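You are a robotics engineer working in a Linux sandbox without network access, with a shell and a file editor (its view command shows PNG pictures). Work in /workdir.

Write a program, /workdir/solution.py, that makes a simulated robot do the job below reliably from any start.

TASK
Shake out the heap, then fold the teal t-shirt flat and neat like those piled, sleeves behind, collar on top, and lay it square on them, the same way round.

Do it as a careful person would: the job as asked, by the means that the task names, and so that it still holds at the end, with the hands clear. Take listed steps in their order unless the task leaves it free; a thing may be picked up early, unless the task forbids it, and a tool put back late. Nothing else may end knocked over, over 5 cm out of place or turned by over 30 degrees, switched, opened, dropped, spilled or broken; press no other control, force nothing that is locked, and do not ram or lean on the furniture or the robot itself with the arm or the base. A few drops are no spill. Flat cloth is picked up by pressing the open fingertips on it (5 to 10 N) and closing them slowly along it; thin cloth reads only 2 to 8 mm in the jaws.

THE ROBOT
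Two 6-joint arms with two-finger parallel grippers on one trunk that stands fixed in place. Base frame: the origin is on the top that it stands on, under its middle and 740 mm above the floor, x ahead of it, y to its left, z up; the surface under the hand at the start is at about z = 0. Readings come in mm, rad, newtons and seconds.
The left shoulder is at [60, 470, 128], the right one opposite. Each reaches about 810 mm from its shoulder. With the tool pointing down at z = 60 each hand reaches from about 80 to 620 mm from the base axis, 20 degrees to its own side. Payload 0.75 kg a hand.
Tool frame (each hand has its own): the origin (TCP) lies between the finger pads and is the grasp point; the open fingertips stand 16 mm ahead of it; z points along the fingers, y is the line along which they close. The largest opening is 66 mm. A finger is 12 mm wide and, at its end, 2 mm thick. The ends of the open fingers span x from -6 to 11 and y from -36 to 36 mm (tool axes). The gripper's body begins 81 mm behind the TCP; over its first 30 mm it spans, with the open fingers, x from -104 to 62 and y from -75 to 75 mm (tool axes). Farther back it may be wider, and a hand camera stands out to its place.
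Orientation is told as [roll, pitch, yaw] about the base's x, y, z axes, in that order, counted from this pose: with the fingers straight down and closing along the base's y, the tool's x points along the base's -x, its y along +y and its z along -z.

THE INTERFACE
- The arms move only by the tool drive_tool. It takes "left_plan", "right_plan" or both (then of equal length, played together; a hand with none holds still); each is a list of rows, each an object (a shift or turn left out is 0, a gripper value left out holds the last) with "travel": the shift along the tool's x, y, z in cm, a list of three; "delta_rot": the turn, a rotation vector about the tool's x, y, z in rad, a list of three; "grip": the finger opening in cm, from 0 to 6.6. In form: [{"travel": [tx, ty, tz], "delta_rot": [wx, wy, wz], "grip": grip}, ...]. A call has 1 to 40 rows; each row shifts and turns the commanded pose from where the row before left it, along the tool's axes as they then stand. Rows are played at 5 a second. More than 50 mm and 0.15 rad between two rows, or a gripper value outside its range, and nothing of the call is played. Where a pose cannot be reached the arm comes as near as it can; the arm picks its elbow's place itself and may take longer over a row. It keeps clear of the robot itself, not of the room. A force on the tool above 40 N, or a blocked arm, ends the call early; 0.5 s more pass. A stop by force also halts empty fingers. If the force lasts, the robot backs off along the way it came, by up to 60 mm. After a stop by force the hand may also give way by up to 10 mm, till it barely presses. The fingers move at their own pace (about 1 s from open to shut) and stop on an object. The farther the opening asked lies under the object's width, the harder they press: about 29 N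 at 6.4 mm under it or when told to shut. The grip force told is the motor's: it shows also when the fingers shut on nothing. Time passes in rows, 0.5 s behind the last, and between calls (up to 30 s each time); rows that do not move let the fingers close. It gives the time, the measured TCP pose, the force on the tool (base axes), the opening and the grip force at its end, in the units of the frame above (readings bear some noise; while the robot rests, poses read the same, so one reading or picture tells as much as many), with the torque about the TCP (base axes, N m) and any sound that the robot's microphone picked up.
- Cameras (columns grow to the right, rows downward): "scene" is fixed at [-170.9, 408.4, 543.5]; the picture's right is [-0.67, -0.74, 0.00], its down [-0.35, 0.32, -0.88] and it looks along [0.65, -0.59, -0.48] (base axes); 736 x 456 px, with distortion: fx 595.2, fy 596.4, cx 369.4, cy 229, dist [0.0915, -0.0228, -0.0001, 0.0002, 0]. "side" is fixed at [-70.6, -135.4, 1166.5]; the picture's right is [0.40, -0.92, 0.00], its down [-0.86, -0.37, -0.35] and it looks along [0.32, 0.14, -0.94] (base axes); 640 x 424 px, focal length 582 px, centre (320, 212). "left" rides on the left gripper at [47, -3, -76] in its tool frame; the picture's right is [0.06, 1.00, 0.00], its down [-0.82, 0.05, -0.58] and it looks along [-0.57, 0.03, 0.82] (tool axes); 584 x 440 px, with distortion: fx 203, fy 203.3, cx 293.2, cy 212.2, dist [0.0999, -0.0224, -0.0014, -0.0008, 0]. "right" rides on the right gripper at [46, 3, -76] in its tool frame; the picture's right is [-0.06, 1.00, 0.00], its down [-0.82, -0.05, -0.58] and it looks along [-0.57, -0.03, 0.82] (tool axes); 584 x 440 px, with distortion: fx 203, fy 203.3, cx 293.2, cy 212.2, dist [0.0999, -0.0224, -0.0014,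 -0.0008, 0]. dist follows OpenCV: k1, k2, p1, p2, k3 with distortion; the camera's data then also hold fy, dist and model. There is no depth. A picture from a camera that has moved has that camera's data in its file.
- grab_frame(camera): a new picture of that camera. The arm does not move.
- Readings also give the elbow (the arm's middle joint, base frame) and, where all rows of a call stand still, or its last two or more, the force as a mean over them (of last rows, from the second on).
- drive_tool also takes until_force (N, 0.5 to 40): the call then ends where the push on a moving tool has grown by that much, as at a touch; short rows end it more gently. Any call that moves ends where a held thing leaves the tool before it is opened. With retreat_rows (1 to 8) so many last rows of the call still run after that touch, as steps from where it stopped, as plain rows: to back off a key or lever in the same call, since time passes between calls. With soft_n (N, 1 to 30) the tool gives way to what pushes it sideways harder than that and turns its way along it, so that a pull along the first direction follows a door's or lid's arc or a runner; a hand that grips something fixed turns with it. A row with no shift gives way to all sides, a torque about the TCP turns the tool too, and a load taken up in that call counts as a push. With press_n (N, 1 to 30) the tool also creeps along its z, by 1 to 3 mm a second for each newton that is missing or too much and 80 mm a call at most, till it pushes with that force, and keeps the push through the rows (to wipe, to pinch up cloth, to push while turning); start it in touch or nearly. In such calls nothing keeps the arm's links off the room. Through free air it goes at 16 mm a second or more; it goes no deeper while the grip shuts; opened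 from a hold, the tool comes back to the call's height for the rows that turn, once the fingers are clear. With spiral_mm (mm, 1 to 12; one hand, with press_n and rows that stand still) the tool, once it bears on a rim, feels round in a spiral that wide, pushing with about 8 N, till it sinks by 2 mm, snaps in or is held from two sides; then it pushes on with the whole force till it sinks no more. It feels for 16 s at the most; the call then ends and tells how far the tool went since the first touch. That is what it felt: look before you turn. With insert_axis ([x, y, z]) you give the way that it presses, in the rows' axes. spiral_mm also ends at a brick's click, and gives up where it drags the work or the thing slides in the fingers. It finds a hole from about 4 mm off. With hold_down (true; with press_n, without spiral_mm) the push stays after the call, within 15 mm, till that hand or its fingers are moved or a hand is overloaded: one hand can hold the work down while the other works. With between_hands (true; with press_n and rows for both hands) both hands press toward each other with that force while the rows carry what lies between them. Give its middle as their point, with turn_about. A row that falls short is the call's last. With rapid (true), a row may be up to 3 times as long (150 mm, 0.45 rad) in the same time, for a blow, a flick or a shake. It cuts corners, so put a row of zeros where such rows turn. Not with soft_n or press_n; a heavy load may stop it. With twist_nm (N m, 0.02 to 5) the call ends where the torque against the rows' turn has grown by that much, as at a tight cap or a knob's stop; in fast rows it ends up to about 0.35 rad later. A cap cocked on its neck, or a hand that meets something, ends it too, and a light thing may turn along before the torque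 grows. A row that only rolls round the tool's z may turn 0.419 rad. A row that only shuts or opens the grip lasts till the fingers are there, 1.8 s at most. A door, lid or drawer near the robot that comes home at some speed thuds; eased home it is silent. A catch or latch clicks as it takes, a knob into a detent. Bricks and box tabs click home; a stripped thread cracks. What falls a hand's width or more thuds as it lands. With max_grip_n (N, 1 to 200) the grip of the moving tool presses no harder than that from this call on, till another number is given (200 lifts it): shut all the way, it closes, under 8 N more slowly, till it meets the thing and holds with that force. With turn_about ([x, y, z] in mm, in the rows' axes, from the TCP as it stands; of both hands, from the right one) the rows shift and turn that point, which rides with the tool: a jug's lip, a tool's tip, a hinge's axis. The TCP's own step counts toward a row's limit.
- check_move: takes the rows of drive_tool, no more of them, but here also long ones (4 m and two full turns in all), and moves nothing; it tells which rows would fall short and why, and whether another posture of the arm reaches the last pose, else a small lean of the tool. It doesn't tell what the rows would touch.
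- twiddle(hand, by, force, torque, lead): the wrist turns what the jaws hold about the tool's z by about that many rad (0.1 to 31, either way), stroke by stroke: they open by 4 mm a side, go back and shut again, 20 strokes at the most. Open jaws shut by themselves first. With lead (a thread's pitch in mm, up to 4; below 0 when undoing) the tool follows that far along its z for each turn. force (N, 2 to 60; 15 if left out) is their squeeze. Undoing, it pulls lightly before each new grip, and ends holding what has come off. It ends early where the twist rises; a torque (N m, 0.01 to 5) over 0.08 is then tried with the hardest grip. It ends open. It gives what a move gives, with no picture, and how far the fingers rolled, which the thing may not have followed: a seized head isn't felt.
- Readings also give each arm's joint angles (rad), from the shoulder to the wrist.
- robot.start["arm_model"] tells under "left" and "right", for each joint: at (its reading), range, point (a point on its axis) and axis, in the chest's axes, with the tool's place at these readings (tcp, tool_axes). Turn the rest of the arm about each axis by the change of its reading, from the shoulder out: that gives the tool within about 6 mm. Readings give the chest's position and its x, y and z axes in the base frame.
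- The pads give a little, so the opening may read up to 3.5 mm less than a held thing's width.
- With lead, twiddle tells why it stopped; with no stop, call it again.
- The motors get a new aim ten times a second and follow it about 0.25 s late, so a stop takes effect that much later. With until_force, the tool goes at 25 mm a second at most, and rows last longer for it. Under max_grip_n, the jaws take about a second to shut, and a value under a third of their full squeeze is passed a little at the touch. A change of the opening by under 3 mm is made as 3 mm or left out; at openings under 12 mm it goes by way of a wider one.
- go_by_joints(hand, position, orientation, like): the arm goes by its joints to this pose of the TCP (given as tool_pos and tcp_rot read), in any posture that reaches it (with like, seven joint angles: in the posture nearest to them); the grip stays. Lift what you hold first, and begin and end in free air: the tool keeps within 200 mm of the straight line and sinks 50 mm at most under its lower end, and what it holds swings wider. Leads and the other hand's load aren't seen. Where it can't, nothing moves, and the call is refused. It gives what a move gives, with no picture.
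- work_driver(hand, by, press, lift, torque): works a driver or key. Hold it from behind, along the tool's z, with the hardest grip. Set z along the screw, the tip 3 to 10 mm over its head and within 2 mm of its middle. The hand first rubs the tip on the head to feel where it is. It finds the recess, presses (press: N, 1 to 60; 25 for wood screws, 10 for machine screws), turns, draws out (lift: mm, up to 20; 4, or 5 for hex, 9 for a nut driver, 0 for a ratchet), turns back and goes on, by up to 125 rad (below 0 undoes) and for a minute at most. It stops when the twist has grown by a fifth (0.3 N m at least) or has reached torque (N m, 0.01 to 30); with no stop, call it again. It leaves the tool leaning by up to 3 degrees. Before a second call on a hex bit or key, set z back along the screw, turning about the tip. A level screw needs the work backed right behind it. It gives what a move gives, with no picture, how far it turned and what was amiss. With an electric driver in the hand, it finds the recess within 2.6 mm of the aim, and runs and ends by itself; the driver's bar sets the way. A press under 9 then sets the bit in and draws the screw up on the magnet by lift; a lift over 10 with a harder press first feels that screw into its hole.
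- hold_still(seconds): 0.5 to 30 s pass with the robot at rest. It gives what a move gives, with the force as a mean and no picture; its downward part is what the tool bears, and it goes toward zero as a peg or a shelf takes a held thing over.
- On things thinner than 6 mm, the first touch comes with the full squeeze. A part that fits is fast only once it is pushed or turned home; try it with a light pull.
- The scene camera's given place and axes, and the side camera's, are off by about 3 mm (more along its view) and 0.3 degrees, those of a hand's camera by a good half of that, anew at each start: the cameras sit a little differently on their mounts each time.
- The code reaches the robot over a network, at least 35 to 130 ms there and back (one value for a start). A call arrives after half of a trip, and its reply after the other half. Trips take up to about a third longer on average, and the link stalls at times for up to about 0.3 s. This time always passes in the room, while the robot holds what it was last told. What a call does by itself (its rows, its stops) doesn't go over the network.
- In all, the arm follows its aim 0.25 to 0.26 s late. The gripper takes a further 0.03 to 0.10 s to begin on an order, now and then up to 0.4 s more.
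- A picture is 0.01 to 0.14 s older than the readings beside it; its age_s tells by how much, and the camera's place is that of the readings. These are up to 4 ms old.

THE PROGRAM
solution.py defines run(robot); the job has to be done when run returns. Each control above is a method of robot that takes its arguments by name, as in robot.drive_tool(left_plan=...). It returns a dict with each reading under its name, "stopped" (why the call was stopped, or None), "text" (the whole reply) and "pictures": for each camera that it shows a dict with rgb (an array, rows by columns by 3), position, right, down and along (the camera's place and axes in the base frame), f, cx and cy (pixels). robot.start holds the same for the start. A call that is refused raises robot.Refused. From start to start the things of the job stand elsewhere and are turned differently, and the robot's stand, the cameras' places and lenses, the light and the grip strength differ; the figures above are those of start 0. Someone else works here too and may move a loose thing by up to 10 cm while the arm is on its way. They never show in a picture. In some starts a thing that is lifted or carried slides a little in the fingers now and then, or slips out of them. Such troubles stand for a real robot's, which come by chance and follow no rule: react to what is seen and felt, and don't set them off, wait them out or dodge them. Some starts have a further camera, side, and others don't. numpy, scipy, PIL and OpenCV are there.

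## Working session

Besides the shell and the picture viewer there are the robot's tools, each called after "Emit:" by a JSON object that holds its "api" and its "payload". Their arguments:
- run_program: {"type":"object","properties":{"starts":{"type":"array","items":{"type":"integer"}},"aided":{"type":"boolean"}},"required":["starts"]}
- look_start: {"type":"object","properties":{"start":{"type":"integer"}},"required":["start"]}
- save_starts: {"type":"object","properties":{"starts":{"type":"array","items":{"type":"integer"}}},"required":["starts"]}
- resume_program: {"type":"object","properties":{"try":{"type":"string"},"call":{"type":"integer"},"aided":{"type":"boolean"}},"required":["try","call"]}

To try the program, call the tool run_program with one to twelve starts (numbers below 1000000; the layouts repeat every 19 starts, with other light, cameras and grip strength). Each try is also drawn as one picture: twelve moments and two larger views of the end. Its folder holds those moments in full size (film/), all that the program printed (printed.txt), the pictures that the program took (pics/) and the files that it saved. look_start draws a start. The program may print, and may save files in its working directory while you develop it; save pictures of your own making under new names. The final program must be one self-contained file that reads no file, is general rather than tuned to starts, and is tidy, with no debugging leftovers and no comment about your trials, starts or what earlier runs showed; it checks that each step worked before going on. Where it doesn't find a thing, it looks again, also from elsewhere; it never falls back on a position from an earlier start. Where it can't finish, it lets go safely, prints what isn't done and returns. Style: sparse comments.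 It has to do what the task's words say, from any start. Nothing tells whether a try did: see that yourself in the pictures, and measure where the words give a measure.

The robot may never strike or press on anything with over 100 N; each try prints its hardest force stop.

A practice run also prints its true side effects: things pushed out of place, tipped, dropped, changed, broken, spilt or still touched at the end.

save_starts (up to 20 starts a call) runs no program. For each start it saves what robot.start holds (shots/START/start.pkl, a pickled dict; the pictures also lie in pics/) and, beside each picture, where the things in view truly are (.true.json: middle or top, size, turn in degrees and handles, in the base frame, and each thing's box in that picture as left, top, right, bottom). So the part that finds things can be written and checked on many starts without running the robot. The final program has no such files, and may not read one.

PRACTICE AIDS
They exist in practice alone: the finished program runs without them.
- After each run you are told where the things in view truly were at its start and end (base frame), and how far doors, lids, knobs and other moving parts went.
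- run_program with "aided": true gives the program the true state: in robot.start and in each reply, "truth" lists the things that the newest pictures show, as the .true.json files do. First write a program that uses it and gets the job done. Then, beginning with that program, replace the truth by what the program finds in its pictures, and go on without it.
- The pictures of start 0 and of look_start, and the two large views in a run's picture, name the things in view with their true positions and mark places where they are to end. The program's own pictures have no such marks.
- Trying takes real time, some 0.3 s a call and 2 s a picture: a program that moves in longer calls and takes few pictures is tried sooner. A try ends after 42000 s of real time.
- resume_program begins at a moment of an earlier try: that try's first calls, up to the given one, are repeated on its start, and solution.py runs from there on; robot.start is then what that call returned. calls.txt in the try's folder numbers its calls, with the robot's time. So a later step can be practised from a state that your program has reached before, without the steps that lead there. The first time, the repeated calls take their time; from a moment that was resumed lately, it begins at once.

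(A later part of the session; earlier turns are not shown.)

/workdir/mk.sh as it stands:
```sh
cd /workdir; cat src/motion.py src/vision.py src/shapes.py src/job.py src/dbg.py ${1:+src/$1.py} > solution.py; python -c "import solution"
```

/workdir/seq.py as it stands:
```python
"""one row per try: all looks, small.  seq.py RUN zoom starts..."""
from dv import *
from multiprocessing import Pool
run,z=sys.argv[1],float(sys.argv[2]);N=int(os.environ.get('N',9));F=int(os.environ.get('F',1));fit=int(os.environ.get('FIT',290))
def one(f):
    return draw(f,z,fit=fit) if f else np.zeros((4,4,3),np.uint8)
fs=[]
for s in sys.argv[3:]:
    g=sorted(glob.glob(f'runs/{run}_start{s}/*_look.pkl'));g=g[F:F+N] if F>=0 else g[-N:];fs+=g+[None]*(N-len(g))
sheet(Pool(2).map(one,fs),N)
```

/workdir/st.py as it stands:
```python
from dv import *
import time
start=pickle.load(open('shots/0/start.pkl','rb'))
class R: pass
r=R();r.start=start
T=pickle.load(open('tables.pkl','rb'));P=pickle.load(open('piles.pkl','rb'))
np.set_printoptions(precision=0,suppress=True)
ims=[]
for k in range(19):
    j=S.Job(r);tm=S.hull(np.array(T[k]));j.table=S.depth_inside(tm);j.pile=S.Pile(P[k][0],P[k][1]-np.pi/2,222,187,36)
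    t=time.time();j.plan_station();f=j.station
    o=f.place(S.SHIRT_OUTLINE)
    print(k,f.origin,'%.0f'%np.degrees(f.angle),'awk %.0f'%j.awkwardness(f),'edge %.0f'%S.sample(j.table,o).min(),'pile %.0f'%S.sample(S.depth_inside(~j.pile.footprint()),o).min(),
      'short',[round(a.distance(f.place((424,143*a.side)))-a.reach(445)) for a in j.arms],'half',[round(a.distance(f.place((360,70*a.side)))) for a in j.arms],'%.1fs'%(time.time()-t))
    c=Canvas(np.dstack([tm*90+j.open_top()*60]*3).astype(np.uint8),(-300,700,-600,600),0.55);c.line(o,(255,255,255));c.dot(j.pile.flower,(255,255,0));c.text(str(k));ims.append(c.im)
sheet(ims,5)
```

```bash
cd /workdir && ./mk.sh && cat dv.py && python pv.py 1.3 '021_start*' && cp v/a.png v/b.png && python pk.py 0.75 022
```

```text
"""dump viewer helpers"""
import pickle,glob,sys,os,importlib.util
import numpy as np,cv2
def lib():
    src=''.join(open(f'/workdir/src/{n}.py').read() for n in ('motion','vision','shapes','job'))
    import types
    m=types.ModuleType('S');exec(compile(src,'S','exec'),m.__dict__);return m
S=lib()
def mk(cls,d):
    if not d: return None
    o=object.__new__(cls);o.__dict__.update(d);return o
def load(f):
    d=pickle.load(open(f,'rb'))
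    d['views']=[mk(S.View,dict(v,rgb=np.ascontiguousarray(cv2.imdecode(v['rgb'],1)[...,::-1]))) for v in d['views']]
    d['pile']=mk(S.Pile,d['pile']);d['station']=mk(S.Frame,d['station'])
    return d
def mosaic(views,h,slant=1.3):
    acc=np.zeros(S.MAP_X.shape+(3,));w=np.zeros(S.MAP_X.shape)
    for v in views:
        p=v.plan(h,slant).astype(float)
        k=(p.max(-1)>0)*(0.02+(S.is_teal(p)|v.is_wood(p))*1.0)*(v.focal[0]/v.position[2])**2
        acc+=p*k[...,None];w+=k
    return (acc/np.maximum(w,1e-9)[...,None]).astype(np.uint8)
class Canvas:
    def __init__(s,img,box=(-150,650,-480,480),z=1.0):
        s.z=z;(u0,v0),(u1,v1)=S.cells([(box[1],box[3]),(box[0],box[2])]).astype(int)
        u0,v0=max(u0,0),max(v0,0);s.o=np.array([u0,v0])
        s.im=cv2.resize(np.ascontiguousarray(img[v0:v1,u0:u1]),None,fx=z,fy=z,interpolation=cv2.INTER_CUBIC);s.sl=(slice(v0,v1),slice(u0,u1))
    def px(s,p): return np.round((S.cells(np.asarray(p)[...,:2])-s.o+.5)*s.z-.5).astype(np.int32)
    def line(s,p,c,closed=True): cv2.polylines(s.im,[s.px(p)],closed,c,1)
    def dot(s,p,c,r=3): cv2.circle(s.im,tuple(int(a) for a in s.px(p)),r,c,-1)
    def mask(s,m,c):
        m=cv2.resize(m[s.sl].astype(np.uint8),s.im.shape[1::-1],interpolation=cv2.INTER_NEAREST)
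        cv2.drawContours(s.im,cv2.findContours(m,cv2.RETR_LIST,cv2.CHAIN_APPROX_NONE)[0],-1,c,1)
    def text(s,t,row=0): cv2.putText(s.im,t,(4,14+14*row),0,.45,(255,255,0),1)
def sheet(ims,cols,out='/workdir/v/a.png'):
    h=max(i.shape[0] for i in ims);w=max(i.shape[1] for i in ims)
    ims=[np.pad(i,((0,h-i.shape[0]+2),(0,w-i.shape[1]+2),(0,0))) for i in ims]
    while len(ims)%cols: ims.append(ims[0]*0)
    cv2.imwrite(out,np.vstack([np.hstack(ims[i:i+cols]) for i in range(0,len(ims),cols)])[...,::-1])
def draw(f,z=1.0,box=(-150,650,-480,480),fit=False):
    d=load(f);h=d['height'];c=Canvas(mosaic(d['views'],h),box,z)
    if 'close' not in f:
        s=S.Sight(d['views'],h,d['pile']);c.mask(s.cloth,(255,0,255))
        if fit and len(s.points):
            m=s.points.mean(0);c=Canvas(mosaic(d['views'],h),(m[0]-fit,m[0]+fit,m[1]-fit,m[1]+fit),z);c.mask(s.cloth,(255,0,255))
    st=os.path.dirname(f)+'/state.pkl'
    if os.path.exists(st) and not fit: c.mask(pickle.load(open(st,'rb'))['table'],(0,0,255))
    if d['pile']: c.line(d['pile'].corners()[[0,2,6,4]],(255,0,0))
    if d['station'] and 'survey' in f: c.line(d['station'].place(S.SHIRT_OUTLINE),(255,255,255))
    c.text(f.split('runs/')[-1][:-4]);return c.im
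if __name__=='__main__':
    cols=int(sys.argv[1]);z=float(sys.argv[2]);fit=int(sys.argv[3])
    fs=[f for a in sys.argv[4:] for f in sorted(glob.glob('/workdir/runs/'+a+'*.pkl')) if 'state' not in f]
    sheet([draw(f,z,fit=fit) for f in fs],cols)
```

View /workdir/v/b.png

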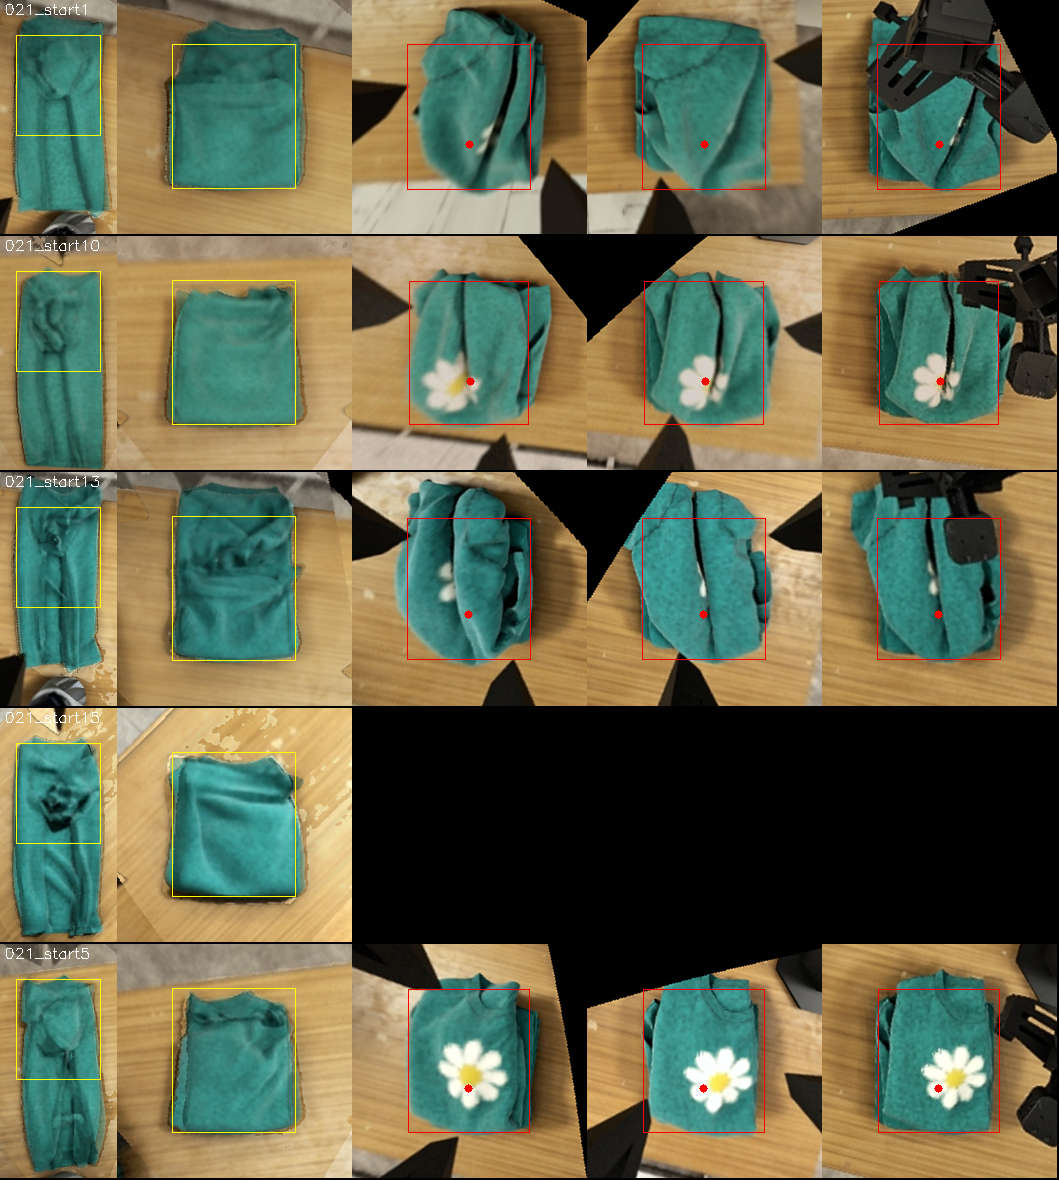

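View /workdir/v/a.png

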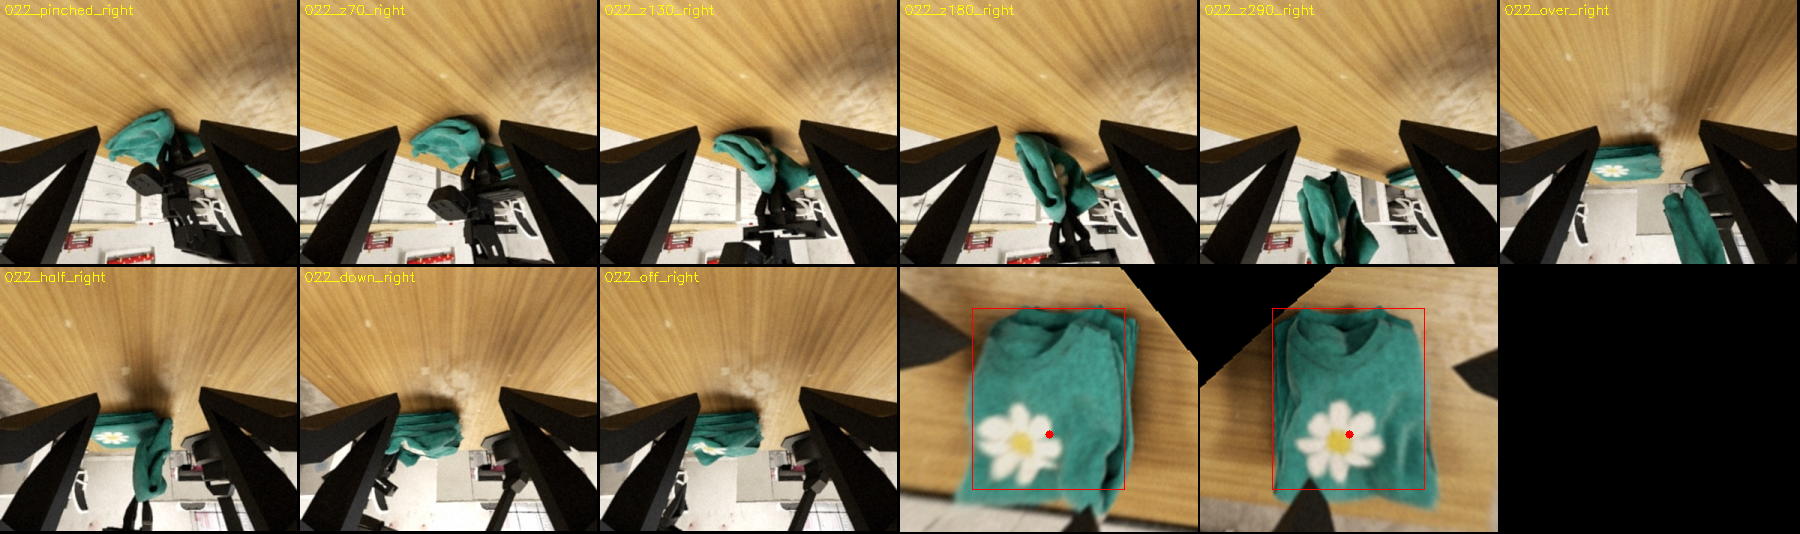

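```bash
cd /workdir && python st.py && cp v/a.png v/b.png && python fv.py 0.75 10 021_start0 021_start1 021_start2 021_start7 021_start13 021_start16 021_start5 021_start10 021_start12 021_start15
```

```text
0 [66. 15.] -15 awk 9 edge 11 pile 14 short [-106, -275] half [605, 470] 0.5s
1 [ 58. -19.] -27 awk 16 edge -4 pile 14 short [-17, -388] half [687, 365] 0.4s
2 [66. -5.] -28 awk 17 edge -27 pile 14 short [-16, -386] half [685, 370] 0.4s
3 [ 99. -12.] -46 awk 88 edge -57 pile 14 short [89, -489] half [771, 282] 0.5s
4 [ 91. -28.] 12 awk 8 edge 123 pile 202 short [-226, -112] half [514, 598] 0.4s
5 [60. -6.] -6 awk 7 edge 8 pile 16 short [-148, -232] half [574, 501] 0.4s
6 [ 37. -53.] -33 awk 53 edge -31 pile 16 short [29, -462] half [732, 291] 0.4s
7 [60. -0.] -6 awk 6 edge 7 pile 14 short [-155, -227] half [568, 507] 0.4s
8 [68. -1.] -29 awk 18 edge -24 pile 15 short [-15, -385] half [684, 372] 0.4s
9 [117. -74.] 4 awk 13 edge 21 pile 34 short [-126, -160] half [609, 548] 0.4s
10 [ 82. -20.] -3 awk 8 edge 37 pile 48 short [-143, -201] half [583, 525] 0.4s
11 [83. -5.] 1 awk 8 edge 35 pile 58 short [-173, -170] half [553, 554] 0.4s
12 [60.  3.] -8 awk 7 edge 8 pile 15 short [-142, -240] half [578, 496] 0.5s
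13 [ 54. -30.] -38 awk 65 edge -41 pile 16 short [45, -477] half [739, 286] 0.4s
14 [ 82. -29.] -1 awk 8 edge 34 pile 48 short [-149, -194] half [579, 528] 0.4s
15 [ 83. -37.] 0 awk 8 edge 23 pile 148 short [-149, -193] half [581, 528] 0.4s
16 [67. -5.] -31 awk 23 edge -29 pile 15 short [-2, -403] half [696, 356] 0.4s
17 [67. -6.] -33 awk 29 edge -34 pile 14 short [10, -420] half [706, 341] 0.5s
18 [ 45. -43.] -29 awk 28 edge -36 pile 14 short [5, -423] half [710, 327] 0.4s
```

View /workdir/v/b.png

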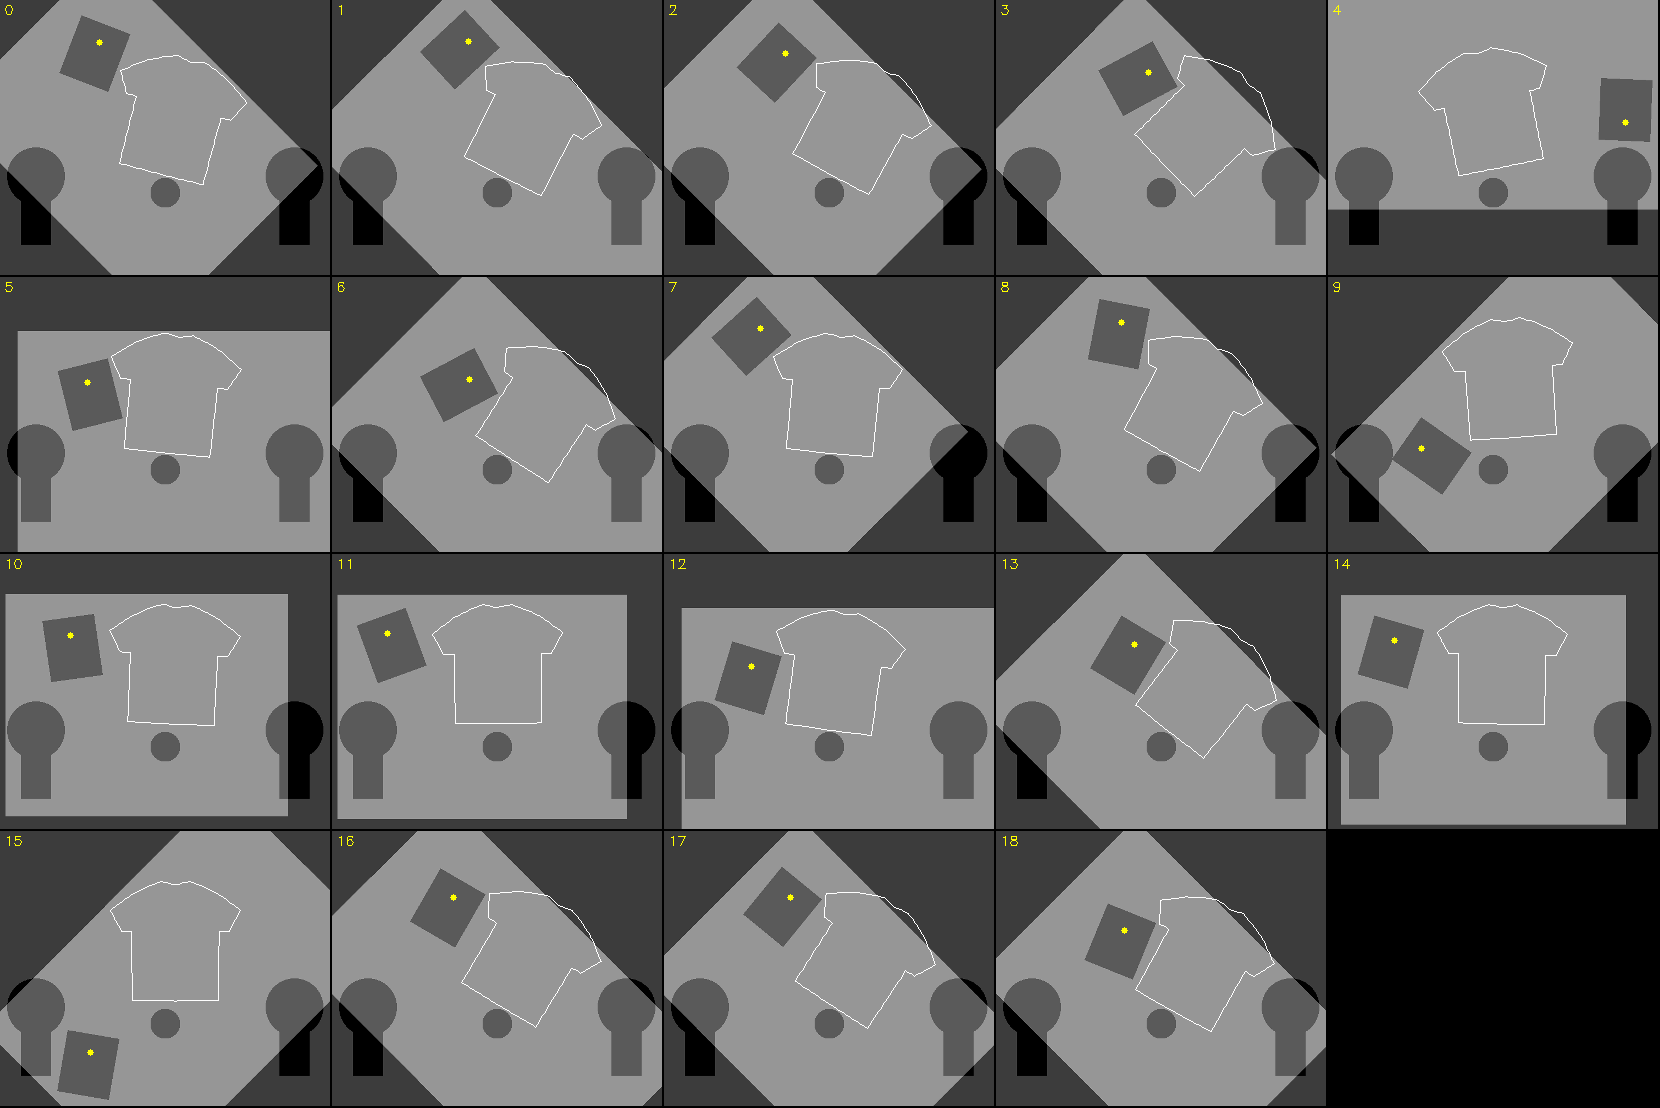

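View /workdir/v/a.png

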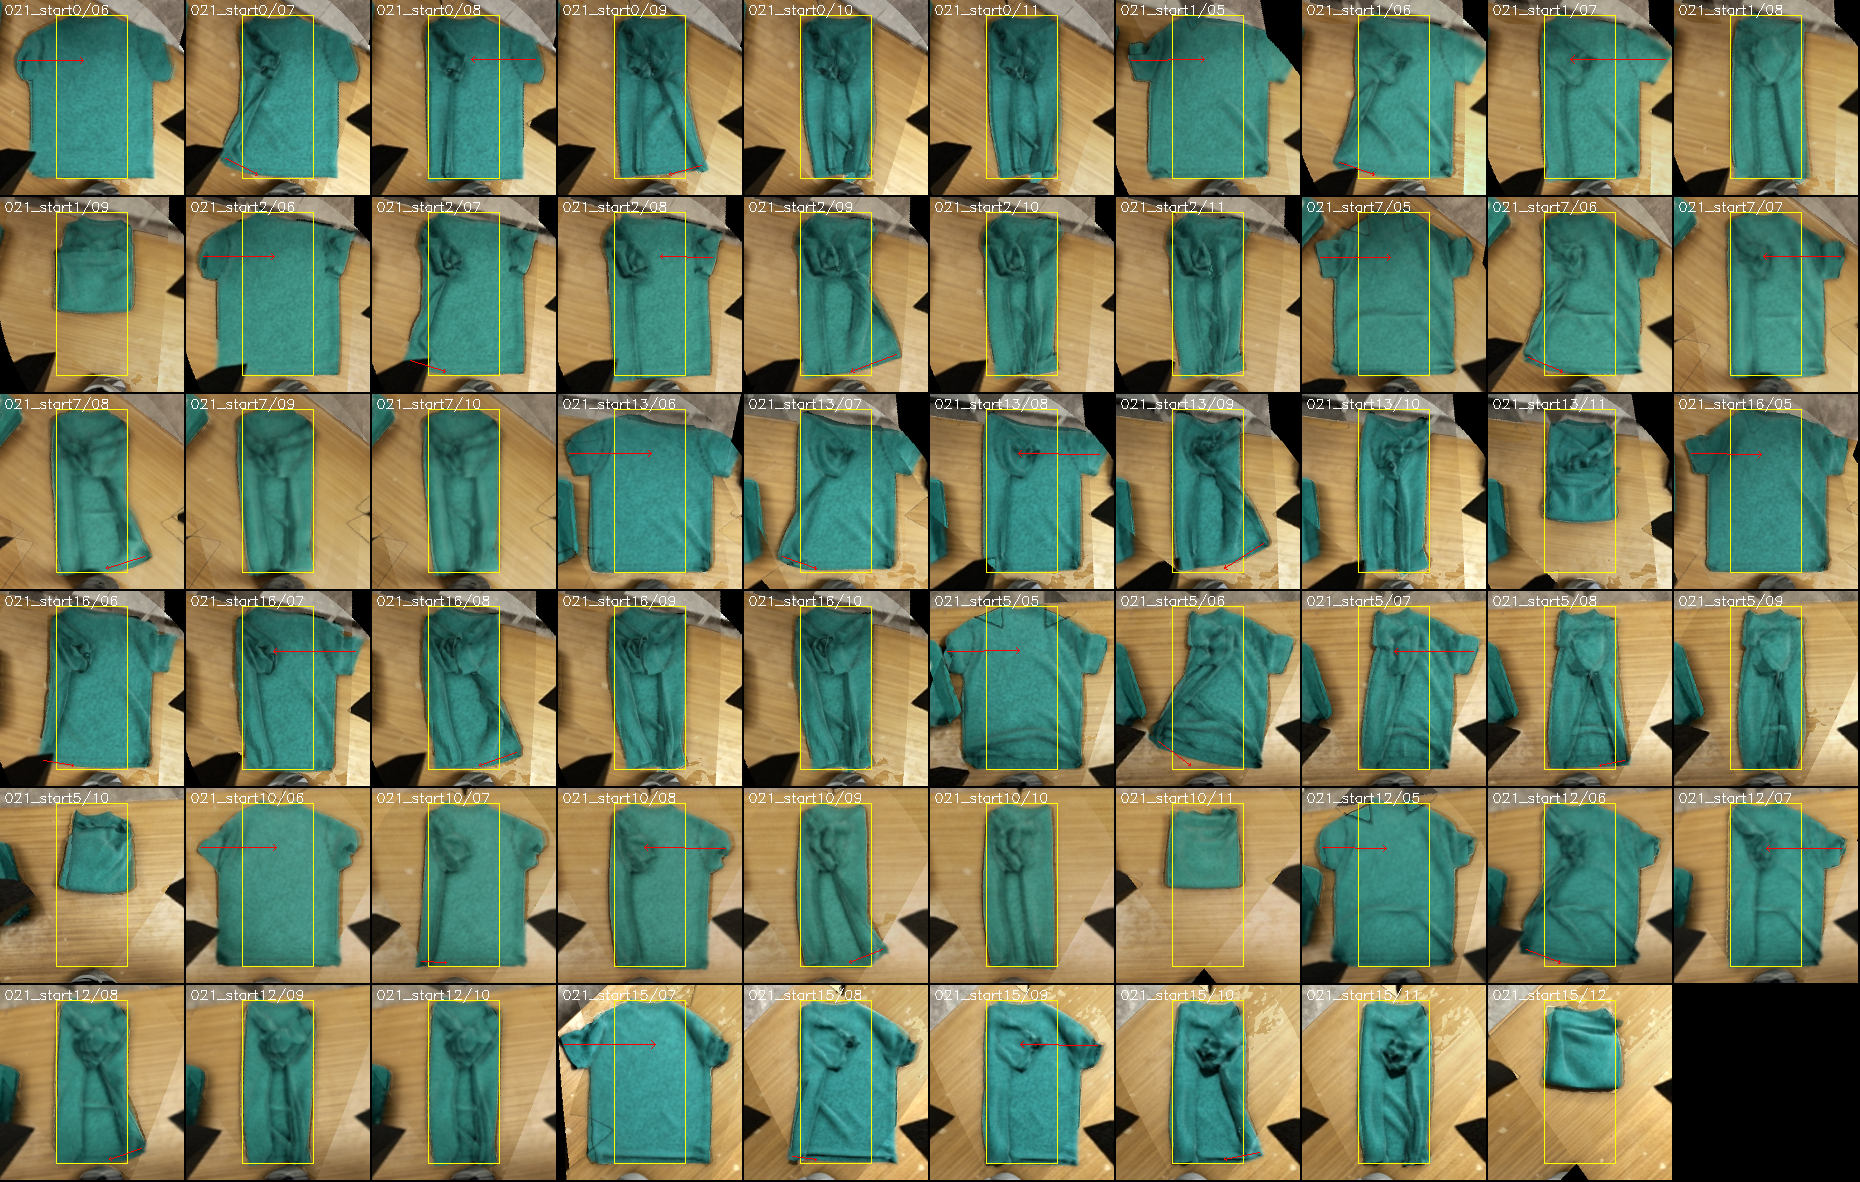

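```bash
cd /workdir && awk '/> fold_sides/{p=1} p{print; n++} n>22{exit}' runs/021_start5/log.txt | cut -c1-220; echo; awk '/> fold_half/{p=1} p{print; n++} n>34{exit}' runs/021_start13/log.txt | cut -c1-220; echo;  awk '/> fold_half/{p=1} p{print; n++} n>62{exit}' runs/021_start10/log.txt | cut -c1-220; cat runs/022_start10/log.txt | cut -c1-200
```

```text
> fold_sides call 78 [Frame([56.3  7.9],-2.7)]
> fold_side call 78 [Frame([56.3  7.9],-2.7), 1]
> fold_over call 78 [[380.3 192.4], [371.3   0.4], 95, 13]
> pinch call 78 [{left:G([380.3 192.4],-93,sp 0.3)}]
< plan_grasps [{left:{yaw:-1.25, lean:[-0.2  0.5], grip:45.00}}, 48.77]
  reg 79(2,0.8) 36(4,1.7)
  go 79 t122 real 850  | l [380. 192. 135.] e [-0. -2.  0.] F [-11.  12.  -3.] o 45.0 | r [ 290. -410.  300.] e [ 0.  4. -1.] F [-6. -1. -7.] o 66.0
  reg -
  go 82 t124 real 853  | l [380. 192.  40.] e [ 3. -6.  3.] F [1. 1. 3.] o 45.0
  go 83 t125 real 863  | l [380. 192.   2.] e [-0. -0.  4.] F [ 2. -3.  5.] o 45.0
  go 84 t126 real 875  | l [380. 192.  -1.] e [-0. -0.  6.] F [0. 0. 8.] o 45.0
  go 85 t127 real 885  | l [380. 192.  -3.] e [-0. -0.  8.] F [-2.  2. 11.] o 45.0
  go 86 t130 real 934  | l [380. 192.  -3.] e [-2. -2.  7.] F [-5.  2. 10.] o 4.8
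  go 87 t133 real 975  | l [371.   0.  17.] e [0. 3. 1.] F [-10.  16.   1.] o 4.6
  go 88 t136 real 1012  | l [370. -25. 127.] e [  1.   4. -15.] F [ 11. -20.   1.] o 27.6
> observe call 88 [[276.   -2.4], 5.00]
  go 89 t140 real 1018  | l [193. 179. 360.] e [-1.  4. -2.] F [ 5. -8.  8.] o 65.5 | r [ 192. -184.  360.] e [-2. -1.  0.] F [-2. -6. -6.] o 66.0
< observe Sight(101272,white 0)
  dump 6 look calls 92
> fold_over call 92 [[135.  134.7], [68.4 54.1], 33.46, 13]
> pinch call 92 [{left:G([135.  134.7],-130,sp 0.2)}]
< plan_grasps [{left:{yaw:-0.69, lean:[0. 0.], grip:45.00}}, 4.56]
  reg 114(2,0.7) 73(3,1.0)

> fold_half call 158 [Frame([ 67.8 -29.9],-38.1)]
> pinch call 158 [{left:G([105.7  12.8],-38,sp 0.0), right:G([ 30.1 -87.9],-38,sp 0.0)}]
< plan_grasps [{left:{yaw:-2.24, lean:[-0.3 -0.4], grip:45.00}, right:{yaw:0.91, lean:[0.3 0.4], grip:45.00}}, 9.04]
  reg 123(2,1.2) 54(2,0.6)
  go 159 t251 real 1700  | l [106.  13. 135.] e [ 3.  1. -2.] F [ 1. -2.  6.] o 45.1 | r [ 30. -88. 135.] e [ 3. -5. -6.] F [ 2. -8. -0.] o 44.4
  reg - -
  go 163 t252 real 1704  | l [106.  13.  40.] e [3. 2. 0.] F [ 1. -2.  5.] o 45.1 | r [ 30. -88.  40.] e [ 3. -2.  1.] F [-0.  0.  5.] o 44.4
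  go 164 t254 real 1714  | l [106.  13.   1.] e [ 3. -5.  7.] F [ 2. -0. 12.] o 44.9 | r [ 30. -88.   3.] e [2. 4. 6.] F [-1. -2. 16.] o 44.9
  go 165 t256 real 1755  | l [106.  13.   1.] e [ 6. -5.  7.] F [ 1.  2. 12.] o 2.9 | r [ 30. -88.   3.] e [6. 5. 6.] F [ 2. -0. 14.] o 2.4
  go 166 t258 real 1783  | l [152. -15. 165.] e [-4.  2. -7.] F [-5. 12. -4.] o 2.6 | r [  74. -115.  165.] e [ -1.  -1. -11.] F [-1.  1. -6.] o 2.2
  reg - -
  go 170 t261 real 1829  | l [ 310. -140.   28.] e [-5. -0. -4.] F [-5.  6.  3.] o 2.6 | r [ 232. -239.   28.] e [-3.  3.  2.] F [1. 0. 5.] o 2.2
  go 171 t263 real 1863  | l [ 330. -155.  138.] e [ -0.  -1. -25.] F [ 14. -24.   0.] o 27.7 | r [ 252. -254.  138.] e [-6. -0. -7.] F [ 0.  1. -5.] o 28.2
> observe call 171 [[ 216.6 -146.4], 12.00]
  go 172 t266 real 1865  | l [200.  64. 360.] e [-1. -6. -9.] F [  7. -15.  13.] o 65.8 | r [ 143. -299.  360.] e [-3.  0. -2.] F [-0. -3. -9.] o 66.0
< observe Sight(47416,white 0)
  dump 11 look calls 175
< fold_half Frame([ 168.4 -113.3],-37.5)
> find_pile call 175 [3 views, [372.8 101.2]]
> view_closely call 175 [[372.8 101.2]]
  reg 114(4,2.2) 77(4,2.7)
  go 176 t270 real 1872  | l [358. 280. 290.] e [-1.  3.  2.] F [ 3. -2.  4.] o 65.8
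  reg 90(26,13.2)
  go 179 t273 real 1876  | l [248.  83. 290.] e [-2.  1. -4.] F [-2.  9. -5.] o 65.8
< view_closely 4 views
  dump 12 close calls 181
< find_pile 4 views
> stack call 181 [Frame([ 168.4 -113.3],-37.5)]
> pinch call 181 [{left:G([ 171.6 -115.7],-37,sp -0.5)}]
< plan_grasps [{left:{yaw:-2.22, lean:[0. 0.], grip:45.00}}, 11.59]
  reg 104(7,1.0)
  go 182 t279 real 1882  | l [ 172. -116.  135.] e [ 4.  1. -3.] F [ 0. -3.  5.] o 44.7 | r [ 290. -410.  300.] e [-3.  1. -3.] F [-6. -0. -5.] o 66.0
  reg 23(3,1.4)
  go 185 t281 real 1885  | l [ 172. -116.   40.] e [ 3.  1. -5.] F [ 1. -1.  4.] o 44.7
  go 186 t282 real 1892  | l [ 172. -116.   -5.] e [ 3. -1.  6.] F [-4. 20. 11.] o 44.4

> fold_half call 150 [Frame([ 78.5 -15.7],-0.9)]
> pinch call 150 [{left:G([87.9 41.4],-1,sp 0.0), right:G([ 80.  -77.6],-1,sp 0.0)}]
< plan_grasps [{left:{yaw:-1.59, lean:[-0.  -0.5], grip:45.00}, right:{yaw:1.56, lean:[0.  0.5], grip:45.00}}, 0.69]
  reg 178(9,5.0) 109(6,2.0)
  go 151 t235 real 1657  | l [ 88.  41. 135.] e [ 5. -4.  2.] F [ 0. -1.  5.] o 45.1 | r [ 80. -78. 135.] e [6. 4. 3.] F [1. 1. 5.] o 44.9
  reg - -
  go 155 t237 real 1660  | l [88. 41. 40.] e [ 6. -5.  5.] F [ 0. -2.  4.] o 45.1 | r [ 80. -78.  40.] e [5. 5. 5.] F [-2.  0.  5.] o 44.9
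  go 156 t238 real 1671  | l [88. 41.  2.] e [ 4. -4. 10.] F [ 2. -1. 12.] o 45.1 | r [ 80. -78.   3.] e [1. 3. 8.] F [ 1. -1. 10.] o 44.9
  go 157 t240 real 1715  | l [88. 41.  2.] e [ 5. -5. 10.] F [ 2. -0. 12.] o 3.4 | r [ 80. -78.   3.] e [3. 4. 8.] F [ 2. -1.  8.] o 3.6
  go 158 t243 real 1758  | l [251.  41. 165.] e [-1.  4. -0.] F [-6.  8. -4.] o 3.1 | r [250. -78. 165.] e [-7. -2.  2.] F [-5. -5. -4.] o 3.4
  reg 23(10,2.6) 14(3,1.4)
  go 162 t246 real 1835  | l [464.  39.  28.] e [-6. -0. -0.] F [-18.  11.   0.] o 3.1 | r [462. -80.  28.] e [-8. -1.  4.] F [-14.  -7.   1.] o 3.4
  go 163 t248 real 1871  | l [489.  39. 138.] e [ -1.   1. -21.] F [ 2. -1. -8.] o 28.3 | r [487. -80. 138.] e [ -3.  -2. -16.] F [ 3.  2. -5.] o 28.3
> observe call 163 [[392.1 -19.2], 12.00]
  go 164 t251 real 1877  | l [280. 146. 360.] e [ 0. -0. -9.] F [ 1. -1. -7.] o 66.0 | r [ 273. -180.  360.] e [-1. -2. -7.] F [ 2.  1. -7.] o 66.0
< observe Sight(36728,white 0)
  dump 11 look calls 167
< fold_half Frame([291.4 -14.3],-1.4)
> find_pile call 167 [3 views, [409.  346.1]]
> view_closely call 167 [[409.  346.1]]
  reg 151(11,5.8) 102(3,1.3)
  go 168 t255 real 1883  | l [300. 460. 290.] e [-0.  0.  1.] F [3. 0. 4.] o 66.0
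  reg 55(10,2.5)
  go 171 t259 real 1886  | l [351. 275. 290.] e [-4.  3.  1.] F [-7.  8. -7.] o 66.0
< view_closely 4 views
  dump 12 close calls 173
< find_pile 4 views
> stack call 173 [Frame([291.4 -14.3],-1.4)]
> pinch call 173 [{left:G([295.4 -14.4],-1,sp -0.7)}]
< plan_grasps [{left:{yaw:-1.60, lean:[0. 0.], grip:45.00}}, 4.89]
  reg 35(3,3.0)
  go 174 t264 real 1891  | l [295. -14. 135.] e [ 2. -0.  0.] F [-10.  22.  -7.] o 45.1 | r [ 290. -410.  300.] e [-2.  0. -0.] F [7. 2. 3.] o 66.0
  reg 38(5,3.4)
  go 177 t266 real 1893  | l [295. -14.  40.] e [ 4. -5.  5.] F [ 2. -2.  5.] o 45.1
  go 178 t267 real 1902  | l [295. -14.  -5.] e [ 2. -2. 13.] F [  4. -10.  14.] o 44.6
  go 179 t271 real 1959  | l [295. -14.  -5.] e [ 5.  1. 11.] F [-1.  1. 10.] o 4.1
  go 180 t274 real 1991  | l [421. -17. 300.] e [  2.  -1. -14.] F [ 16. -22.  11.] o 3.6
  go 181 t278 real 2032  | l [209. 319. 297.] e [ 0.  1. -1.] F [ 5. -6.  6.] o 3.6
  go 182 t283 real 2086  | l [457. 350.  53.] e [-3. -1.  1.] F [-17.   3.  -0.] o 3.6
  go 183 t285 real 2102  | l [487. 354. 163.] e [-1.  3. -9.] F [10. -2. -2.] o 27.6
  go 184 t288 real 2103  | l [262. 449. 250.] e [-4.  4. -1.] F [5. 1. 6.] o 65.8
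  reg 34(10,2.2)
  go 187 t291 real 2106  | l [308. 279. 250.] e [-0.  2. -1.] F [-7.  6. -6.] o 65.8
  reg 44(12,4.6)
  go 190 t295 real 2110  | l [351. 439. 250.] e [-1. -2. -4.] F [-9. -2. -8.] o 65.8
  reg 65(8,3.1)
  go 193 t298 real 2113  | l [221. 346. 250.] e [ 4. -2.  0.] F [ 5. -5.  4.] o 65.8
  dump 13 final calls 195
> view_closely call 195 [[365.8 338.6]]
  reg 41(3,2.3)
  go 196 t301 real 2115  | l [262. 449. 290.] e [-5. -0. -5.] F [-4. -3. -8.] o 65.8
  reg 47(11,4.9)
  go 199 t304 real 2118  | l [308. 279. 290.] e [ 4.  3. -1.] F [-7.  7. -9.] o 65.8
< view_closely 4 views
  dump 14 close calls 201
  reg 52(8,4.2)
  go 202 t306 real 2120  | l [308. 279. 290.] e [ 1.  0. -0.] F [-3.  4. -6.] o 65.8 | r [ 290. -410.  300.] e [-4. -1. -0.] F [2. 0. 0.] o 66.0
  go 203 t307 real 2121  | l [290. 410. 300.] e [ 2. -4. -3.] F [ 9. -3.  7.] o 65.8 | r [ 290. -410.  300.] e [-4. -1. -0.] F [ 1. -0. -0.] o 66.0
cwd /workdir/runs/022_start10
> observe call 0 [[401.4 -17. ], 12.00]
  go 1 t264 real 2348  | l [287. 147. 360.] e [ 1.  1. -2.] F [-5.  7. -8.] o 66.0 | r [ 281. -177.  360.] e [-4. -2.  5.] F [ -6.  -7. -10.] o 66.0
< observe Sight(36744,white 0)
  dump 1 look calls 4
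> pinch call 4 [{left:G([311.4 -14.8],-1,sp -0.6)}]
< plan_grasps [{left:{yaw:-1.60, lean:[0. 0.], grip:66.00}}, 4.93]
  reg 145(9,4.3) 96(4,2.2)
  go 5 t268 real 2355  | l [311. -15. 135.] e [ 0. -0. -2.] F [-12.  22.  -6.] o 66.0 | r [ 290. -410.  300.] e [1. 1. 4.] F [7. 2. 6.] o 66.0
  reg 47(4,1.8)
  go 8 t270 real 2357  | l [311. -15.  40.] e [ 1. -4.  6.] F [ 2. -2.  5.] o 66.0
  go 9 t271 real 2374  | l [311. -15.  -5.] e [ 3. -4. 15.] F [ 4. -9. 16.] o 65.5
  go 10 t274 real 2509  | l [311. -15.  -5.] e [13. -1. 16.] F [ 1.  2. 14.] o 7.7
  go 11 t277 real 2604  | r [ 210. -200.  150.] e [-0.  1.  9.] F [0. 1. 6.] o 66.0
  go 13 t278 real 2624  | l [316. -15.  70.] e [ -1.   8. -18.] F [ 2. -2. -8.] o 7.2
  go 15 t279 real 2640  | l [341. -16. 130.] e [ -1.   4. -17.] F [-0.  0. -7.] o 7.2
  go 17 t280 real 2653  | l [371. -16. 180.] e [  0.   3. -19.] F [ 2. -3. -6.] o 7.2
  go 19 t282 real 2674  | l [421. -17. 290.] e [  3.  -1. -22.] F [ 6. -8. -1.] o 7.2
  go 21 t286 real 2723  | l [204. 317. 295.] e [ 0.  3. -0.] F [ 5. -5.  3.] o 7.2
  go 22 t288 real 2743  | r [300.   0. 150.] e [1. 1. 3.] F [ -9. -10.  -3.] o 66.0
  go 24 t291 real 2776  | l [323. 333. 175.] e [-4.  1. -3.] F [-9.  3. -4.] o 7.2
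  go 26 t294 real 2812  | l [452. 351.  51.] e [-5. -0.  1.] F [-17.   4.   3.] o 7.4
  go 28 t300 real 2876  | l [481. 355. 161.] e [  0.   3. -13.] F [ 1.  0. -6.] o 28.6
  go 30 t303 real 2879  | l [262. 449. 250.] e [-1. -0. -2.] F [7. 0. 6.] o 66.0
  reg 36(10,2.1)
  go 33 t306 real 2882  | l [309. 280. 250.] e [ 0.  4. -2.] F [-6.  7. -8.] o 66.0
  dump 11 final calls 35
```

```bash
cd /workdir && N=11 F=0 FIT=290 python seq.py 021 0.58 3 4 15 0 10
```

```text
(no output)
```

View /workdir/v/a.png

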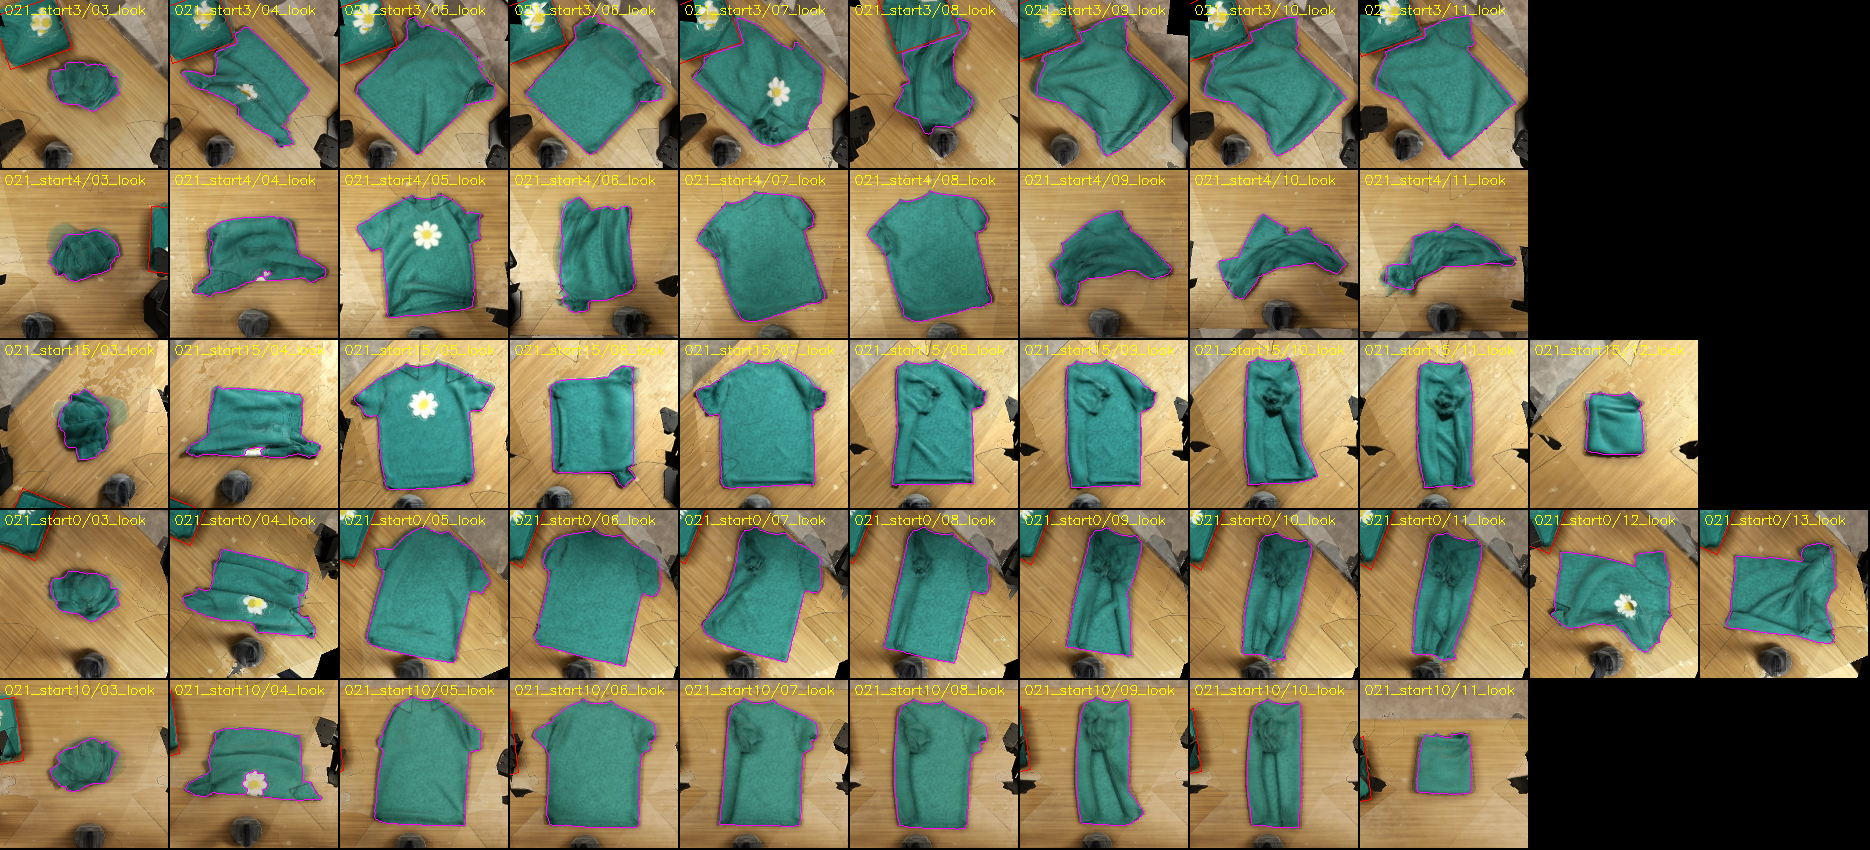

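```bash
cd /workdir && grep -H "SETBACK\|left the tool" runs/01[5-9]*/log.txt runs/02*/log.txt | cut -c1-210 | sed 's#runs/##; s#/log.txt##' | head -90; cat runs/021_start10/printed.txt | head -20
```

```text
015_start0:  SETBACK pinch a hand has no cloth
015_start0:  SETBACK spread an arm would touch the robot
015_start0:  SETBACK lay_flat an arm would touch the robot
015_start0:  SETBACK spread an arm would touch the robot
015_start1:  SETBACK spread an arm would touch the robot
015_start1:  SETBACK lay_flat an arm would touch the robot
015_start1:  SETBACK spread an arm would touch the robot
015_start1:  SETBACK spread an arm would touch the robot
015_start10:  SETBACK spread no smooth way for the arm
015_start10:  SETBACK lay_flat no smooth way for the arm
015_start10:  SETBACK pinch a hand has no cloth
015_start10:  SETBACK pinch a hand has no cloth
015_start11:  SETBACK spread no smooth way for the arm
015_start11:  SETBACK lay_flat no smooth way for the arm
015_start11:  SETBACK lay_flat no smooth way for the arm
015_start11:  SETBACK lay_flat no smooth way for the arm
015_start12:  go 46 t71 real 166 stopped in row 8 (left hand): the held thing left the tool; the commanded pose is now the  | l [204.  26. 234.] e [0. 0. 0.] F [ 1. -6.  4.] o 0.0 | r [ 352. -161. 
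015_start12:  SETBACK spread stopped in row 8 (left hand): the held thing left the tool
015_start12:PRINT stopped in row 8 (left hand): the held thing left the tool
015_start12:  SETBACK pinch stopped in row 1 (right hand): the force on the tool passed its limit at 68 N (the readings are from after the stop)
015_start12:  SETBACK pinch stopped in row 3 (right hand): the force on the tool passed its limit at 50 N (the readings are from after the stop)
015_start12:  SETBACK pinch stopped in row 3 (right hand): the force on the tool passed its limit at 48 N (the readings are from after the stop)
015_start14:  SETBACK spread no smooth way for the arm
015_start14:  SETBACK lay_flat no smooth way for the arm
015_start14:  SETBACK pinch a hand has no cloth
015_start14:  SETBACK pinch a hand has no cloth
015_start2:  SETBACK lay_flat an arm would touch the robot
015_start2:  SETBACK lay_flat an arm would touch the robot
015_start2:  SETBACK pinch stopped in row 1 (right hand): the force on the tool passed its limit at 50 N (the readings are from after the stop)
015_start5:  SETBACK spread no smooth way for the arm
015_start5:  SETBACK spread no smooth way for the arm
015_start5:  SETBACK spread no smooth way for the arm
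015_start5:  SETBACK spread no smooth way for the arm
016_start11:  SETBACK pinch the shirt has been moved
016_start11:  SETBACK pinch the shirt has been moved
016_start11:  SETBACK pinch the shirt has been moved
016_start13:  go 46 t72 real 304 stopped in row 3 (left hand): the held thing left the tool; the commanded pose is now the  | l [172.  57.  89.] e [0. 0. 0.] F [-0.  2.  0.] o 0.0 | r [ 146. -183. 
016_start13:  SETBACK spread stopped in row 3 (left hand): the held thing left the tool
016_start13:PRINT stopped in row 3 (left hand): the held thing left the tool
016_start13:  SETBACK pinch a hand has no cloth
016_start14:  SETBACK pinch an arm would touch the robot
016_start14:  SETBACK pinch an arm would touch the robot
016_start15:  SETBACK pinch an arm would touch the robot
016_start15:  SETBACK pinch an arm would touch the robot
016_start15:  SETBACK pinch an arm would touch the robot
016_start15:  SETBACK pinch an arm would touch the robot
016_start3:  SETBACK pinch an arm would touch the robot
016_start3:  SETBACK pinch an arm would touch the robot
016_start4:  SETBACK pinch the shirt has been moved
016_start5:  SETBACK pinch the shirt has been moved
016_start5:  SETBACK pinch the shirt has been moved
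016_start5:  SETBACK pinch the shirt has been moved
016_start6:  SETBACK pinch a hand has no cloth
016_start6:  SETBACK pinch a hand has no cloth
017_start11:  SETBACK fold_over an arm would touch the robot
017_start3:  SETBACK pinch stopped in row 5 (left hand): the force on the tool passed its limit at 57 N (the readings are from after the stop)
017_start4:  SETBACK pinch stopped in row 1 (right hand): the force on the tool passed its limit at 40 N (the readings are from after the stop)
017_start6:  SETBACK pinch the shirt has been moved
017_start6:  SETBACK pinch the shirt has been moved
018_start1:  SETBACK fold_side a side is not folded
018_start13:  SETBACK pinch a hand has no cloth
018_start13:  SETBACK pinch stopped in row 3 (right hand): the force on the tool passed its limit at 49 N (the readings are from after the stop)
018_start14:  SETBACK pinch an arm would touch the robot
018_start15:  SETBACK turn_over the hem is not seen
018_start3:  SETBACK pinch no room for a hand
018_start3:  SETBACK pinch no room for a hand
018_start3:  SETBACK pinch no room for a hand
018_start3:  SETBACK pinch no room for a hand
018_start4:  SETBACK turn_over the hem is not seen
018_start4:  SETBACK pinch stopped in row 3 (left hand): the force on the tool passed its limit at 40 N (the readings are from after the stop)
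018_start5:  SETBACK fold_over stopped in row 4 (left hand): the arm was blocked (arm near the robot's body)
018_start6:  SETBACK pinch a hand has no cloth
018_start9:  SETBACK lay_flat stopped in row 1 (right hand): the force on the tool passed its limit at 50 N (the readings are from after the stop)
021_start0:  SETBACK pinch out of reach, approached as far as the arm can: row 1 (row 1: the arm would meet the robot's body
021_start12:  SETBACK fold_over stopped in row 4 (left hand): the arm was blocked (arm near the robot's body)
021_start12:  SETBACK pinch no room for a hand
021_start15:  SETBACK stack out of reach, approached as far as the arm can: row 3 (row 3: joint 1 at its end (1 is at the shoulder)
021_start15:  SETBACK observe the shirt is not seen
021_start15:  SETBACK observe the shirt is not seen
021_start15:  SETBACK observe the shirt is not seen
021_start15:  SETBACK observe the shirt is not seen
021_start16:  SETBACK pinch out of reach, approached as far as the arm can: row 1 (row 1: the arm would meet the robot's body
021_start2:  SETBACK pinch out of reach, approached as far as the arm can: row 1 (row 1: the arm would meet the robot's body
021_start2:  SETBACK turn_over an arm would touch the robot
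021_start3:  SETBACK pinch an arm would touch the robot
021_start3:  TEXT 183 15 rows stopped in row 3 (left hand): the held thing left the tool; the commanded pose is now the measured one
021_start3:  go 183 t298 real 2210 stopped in row 3 (left hand): the held thing left the tool; the commanded pose is now the  | l [301.  79.  93.] e [0. 0. 0.] F [-1.  2. -0.] o 0.0 | r [ -15. -138
021_start3:  SETBACK spread stopped in row 3 (left hand): the held thing left the tool
021_start3:PRINT stopped in row 3 (left hand): the held thing left the tool
021_start3:  SETBACK pinch an arm would touch the robot
```

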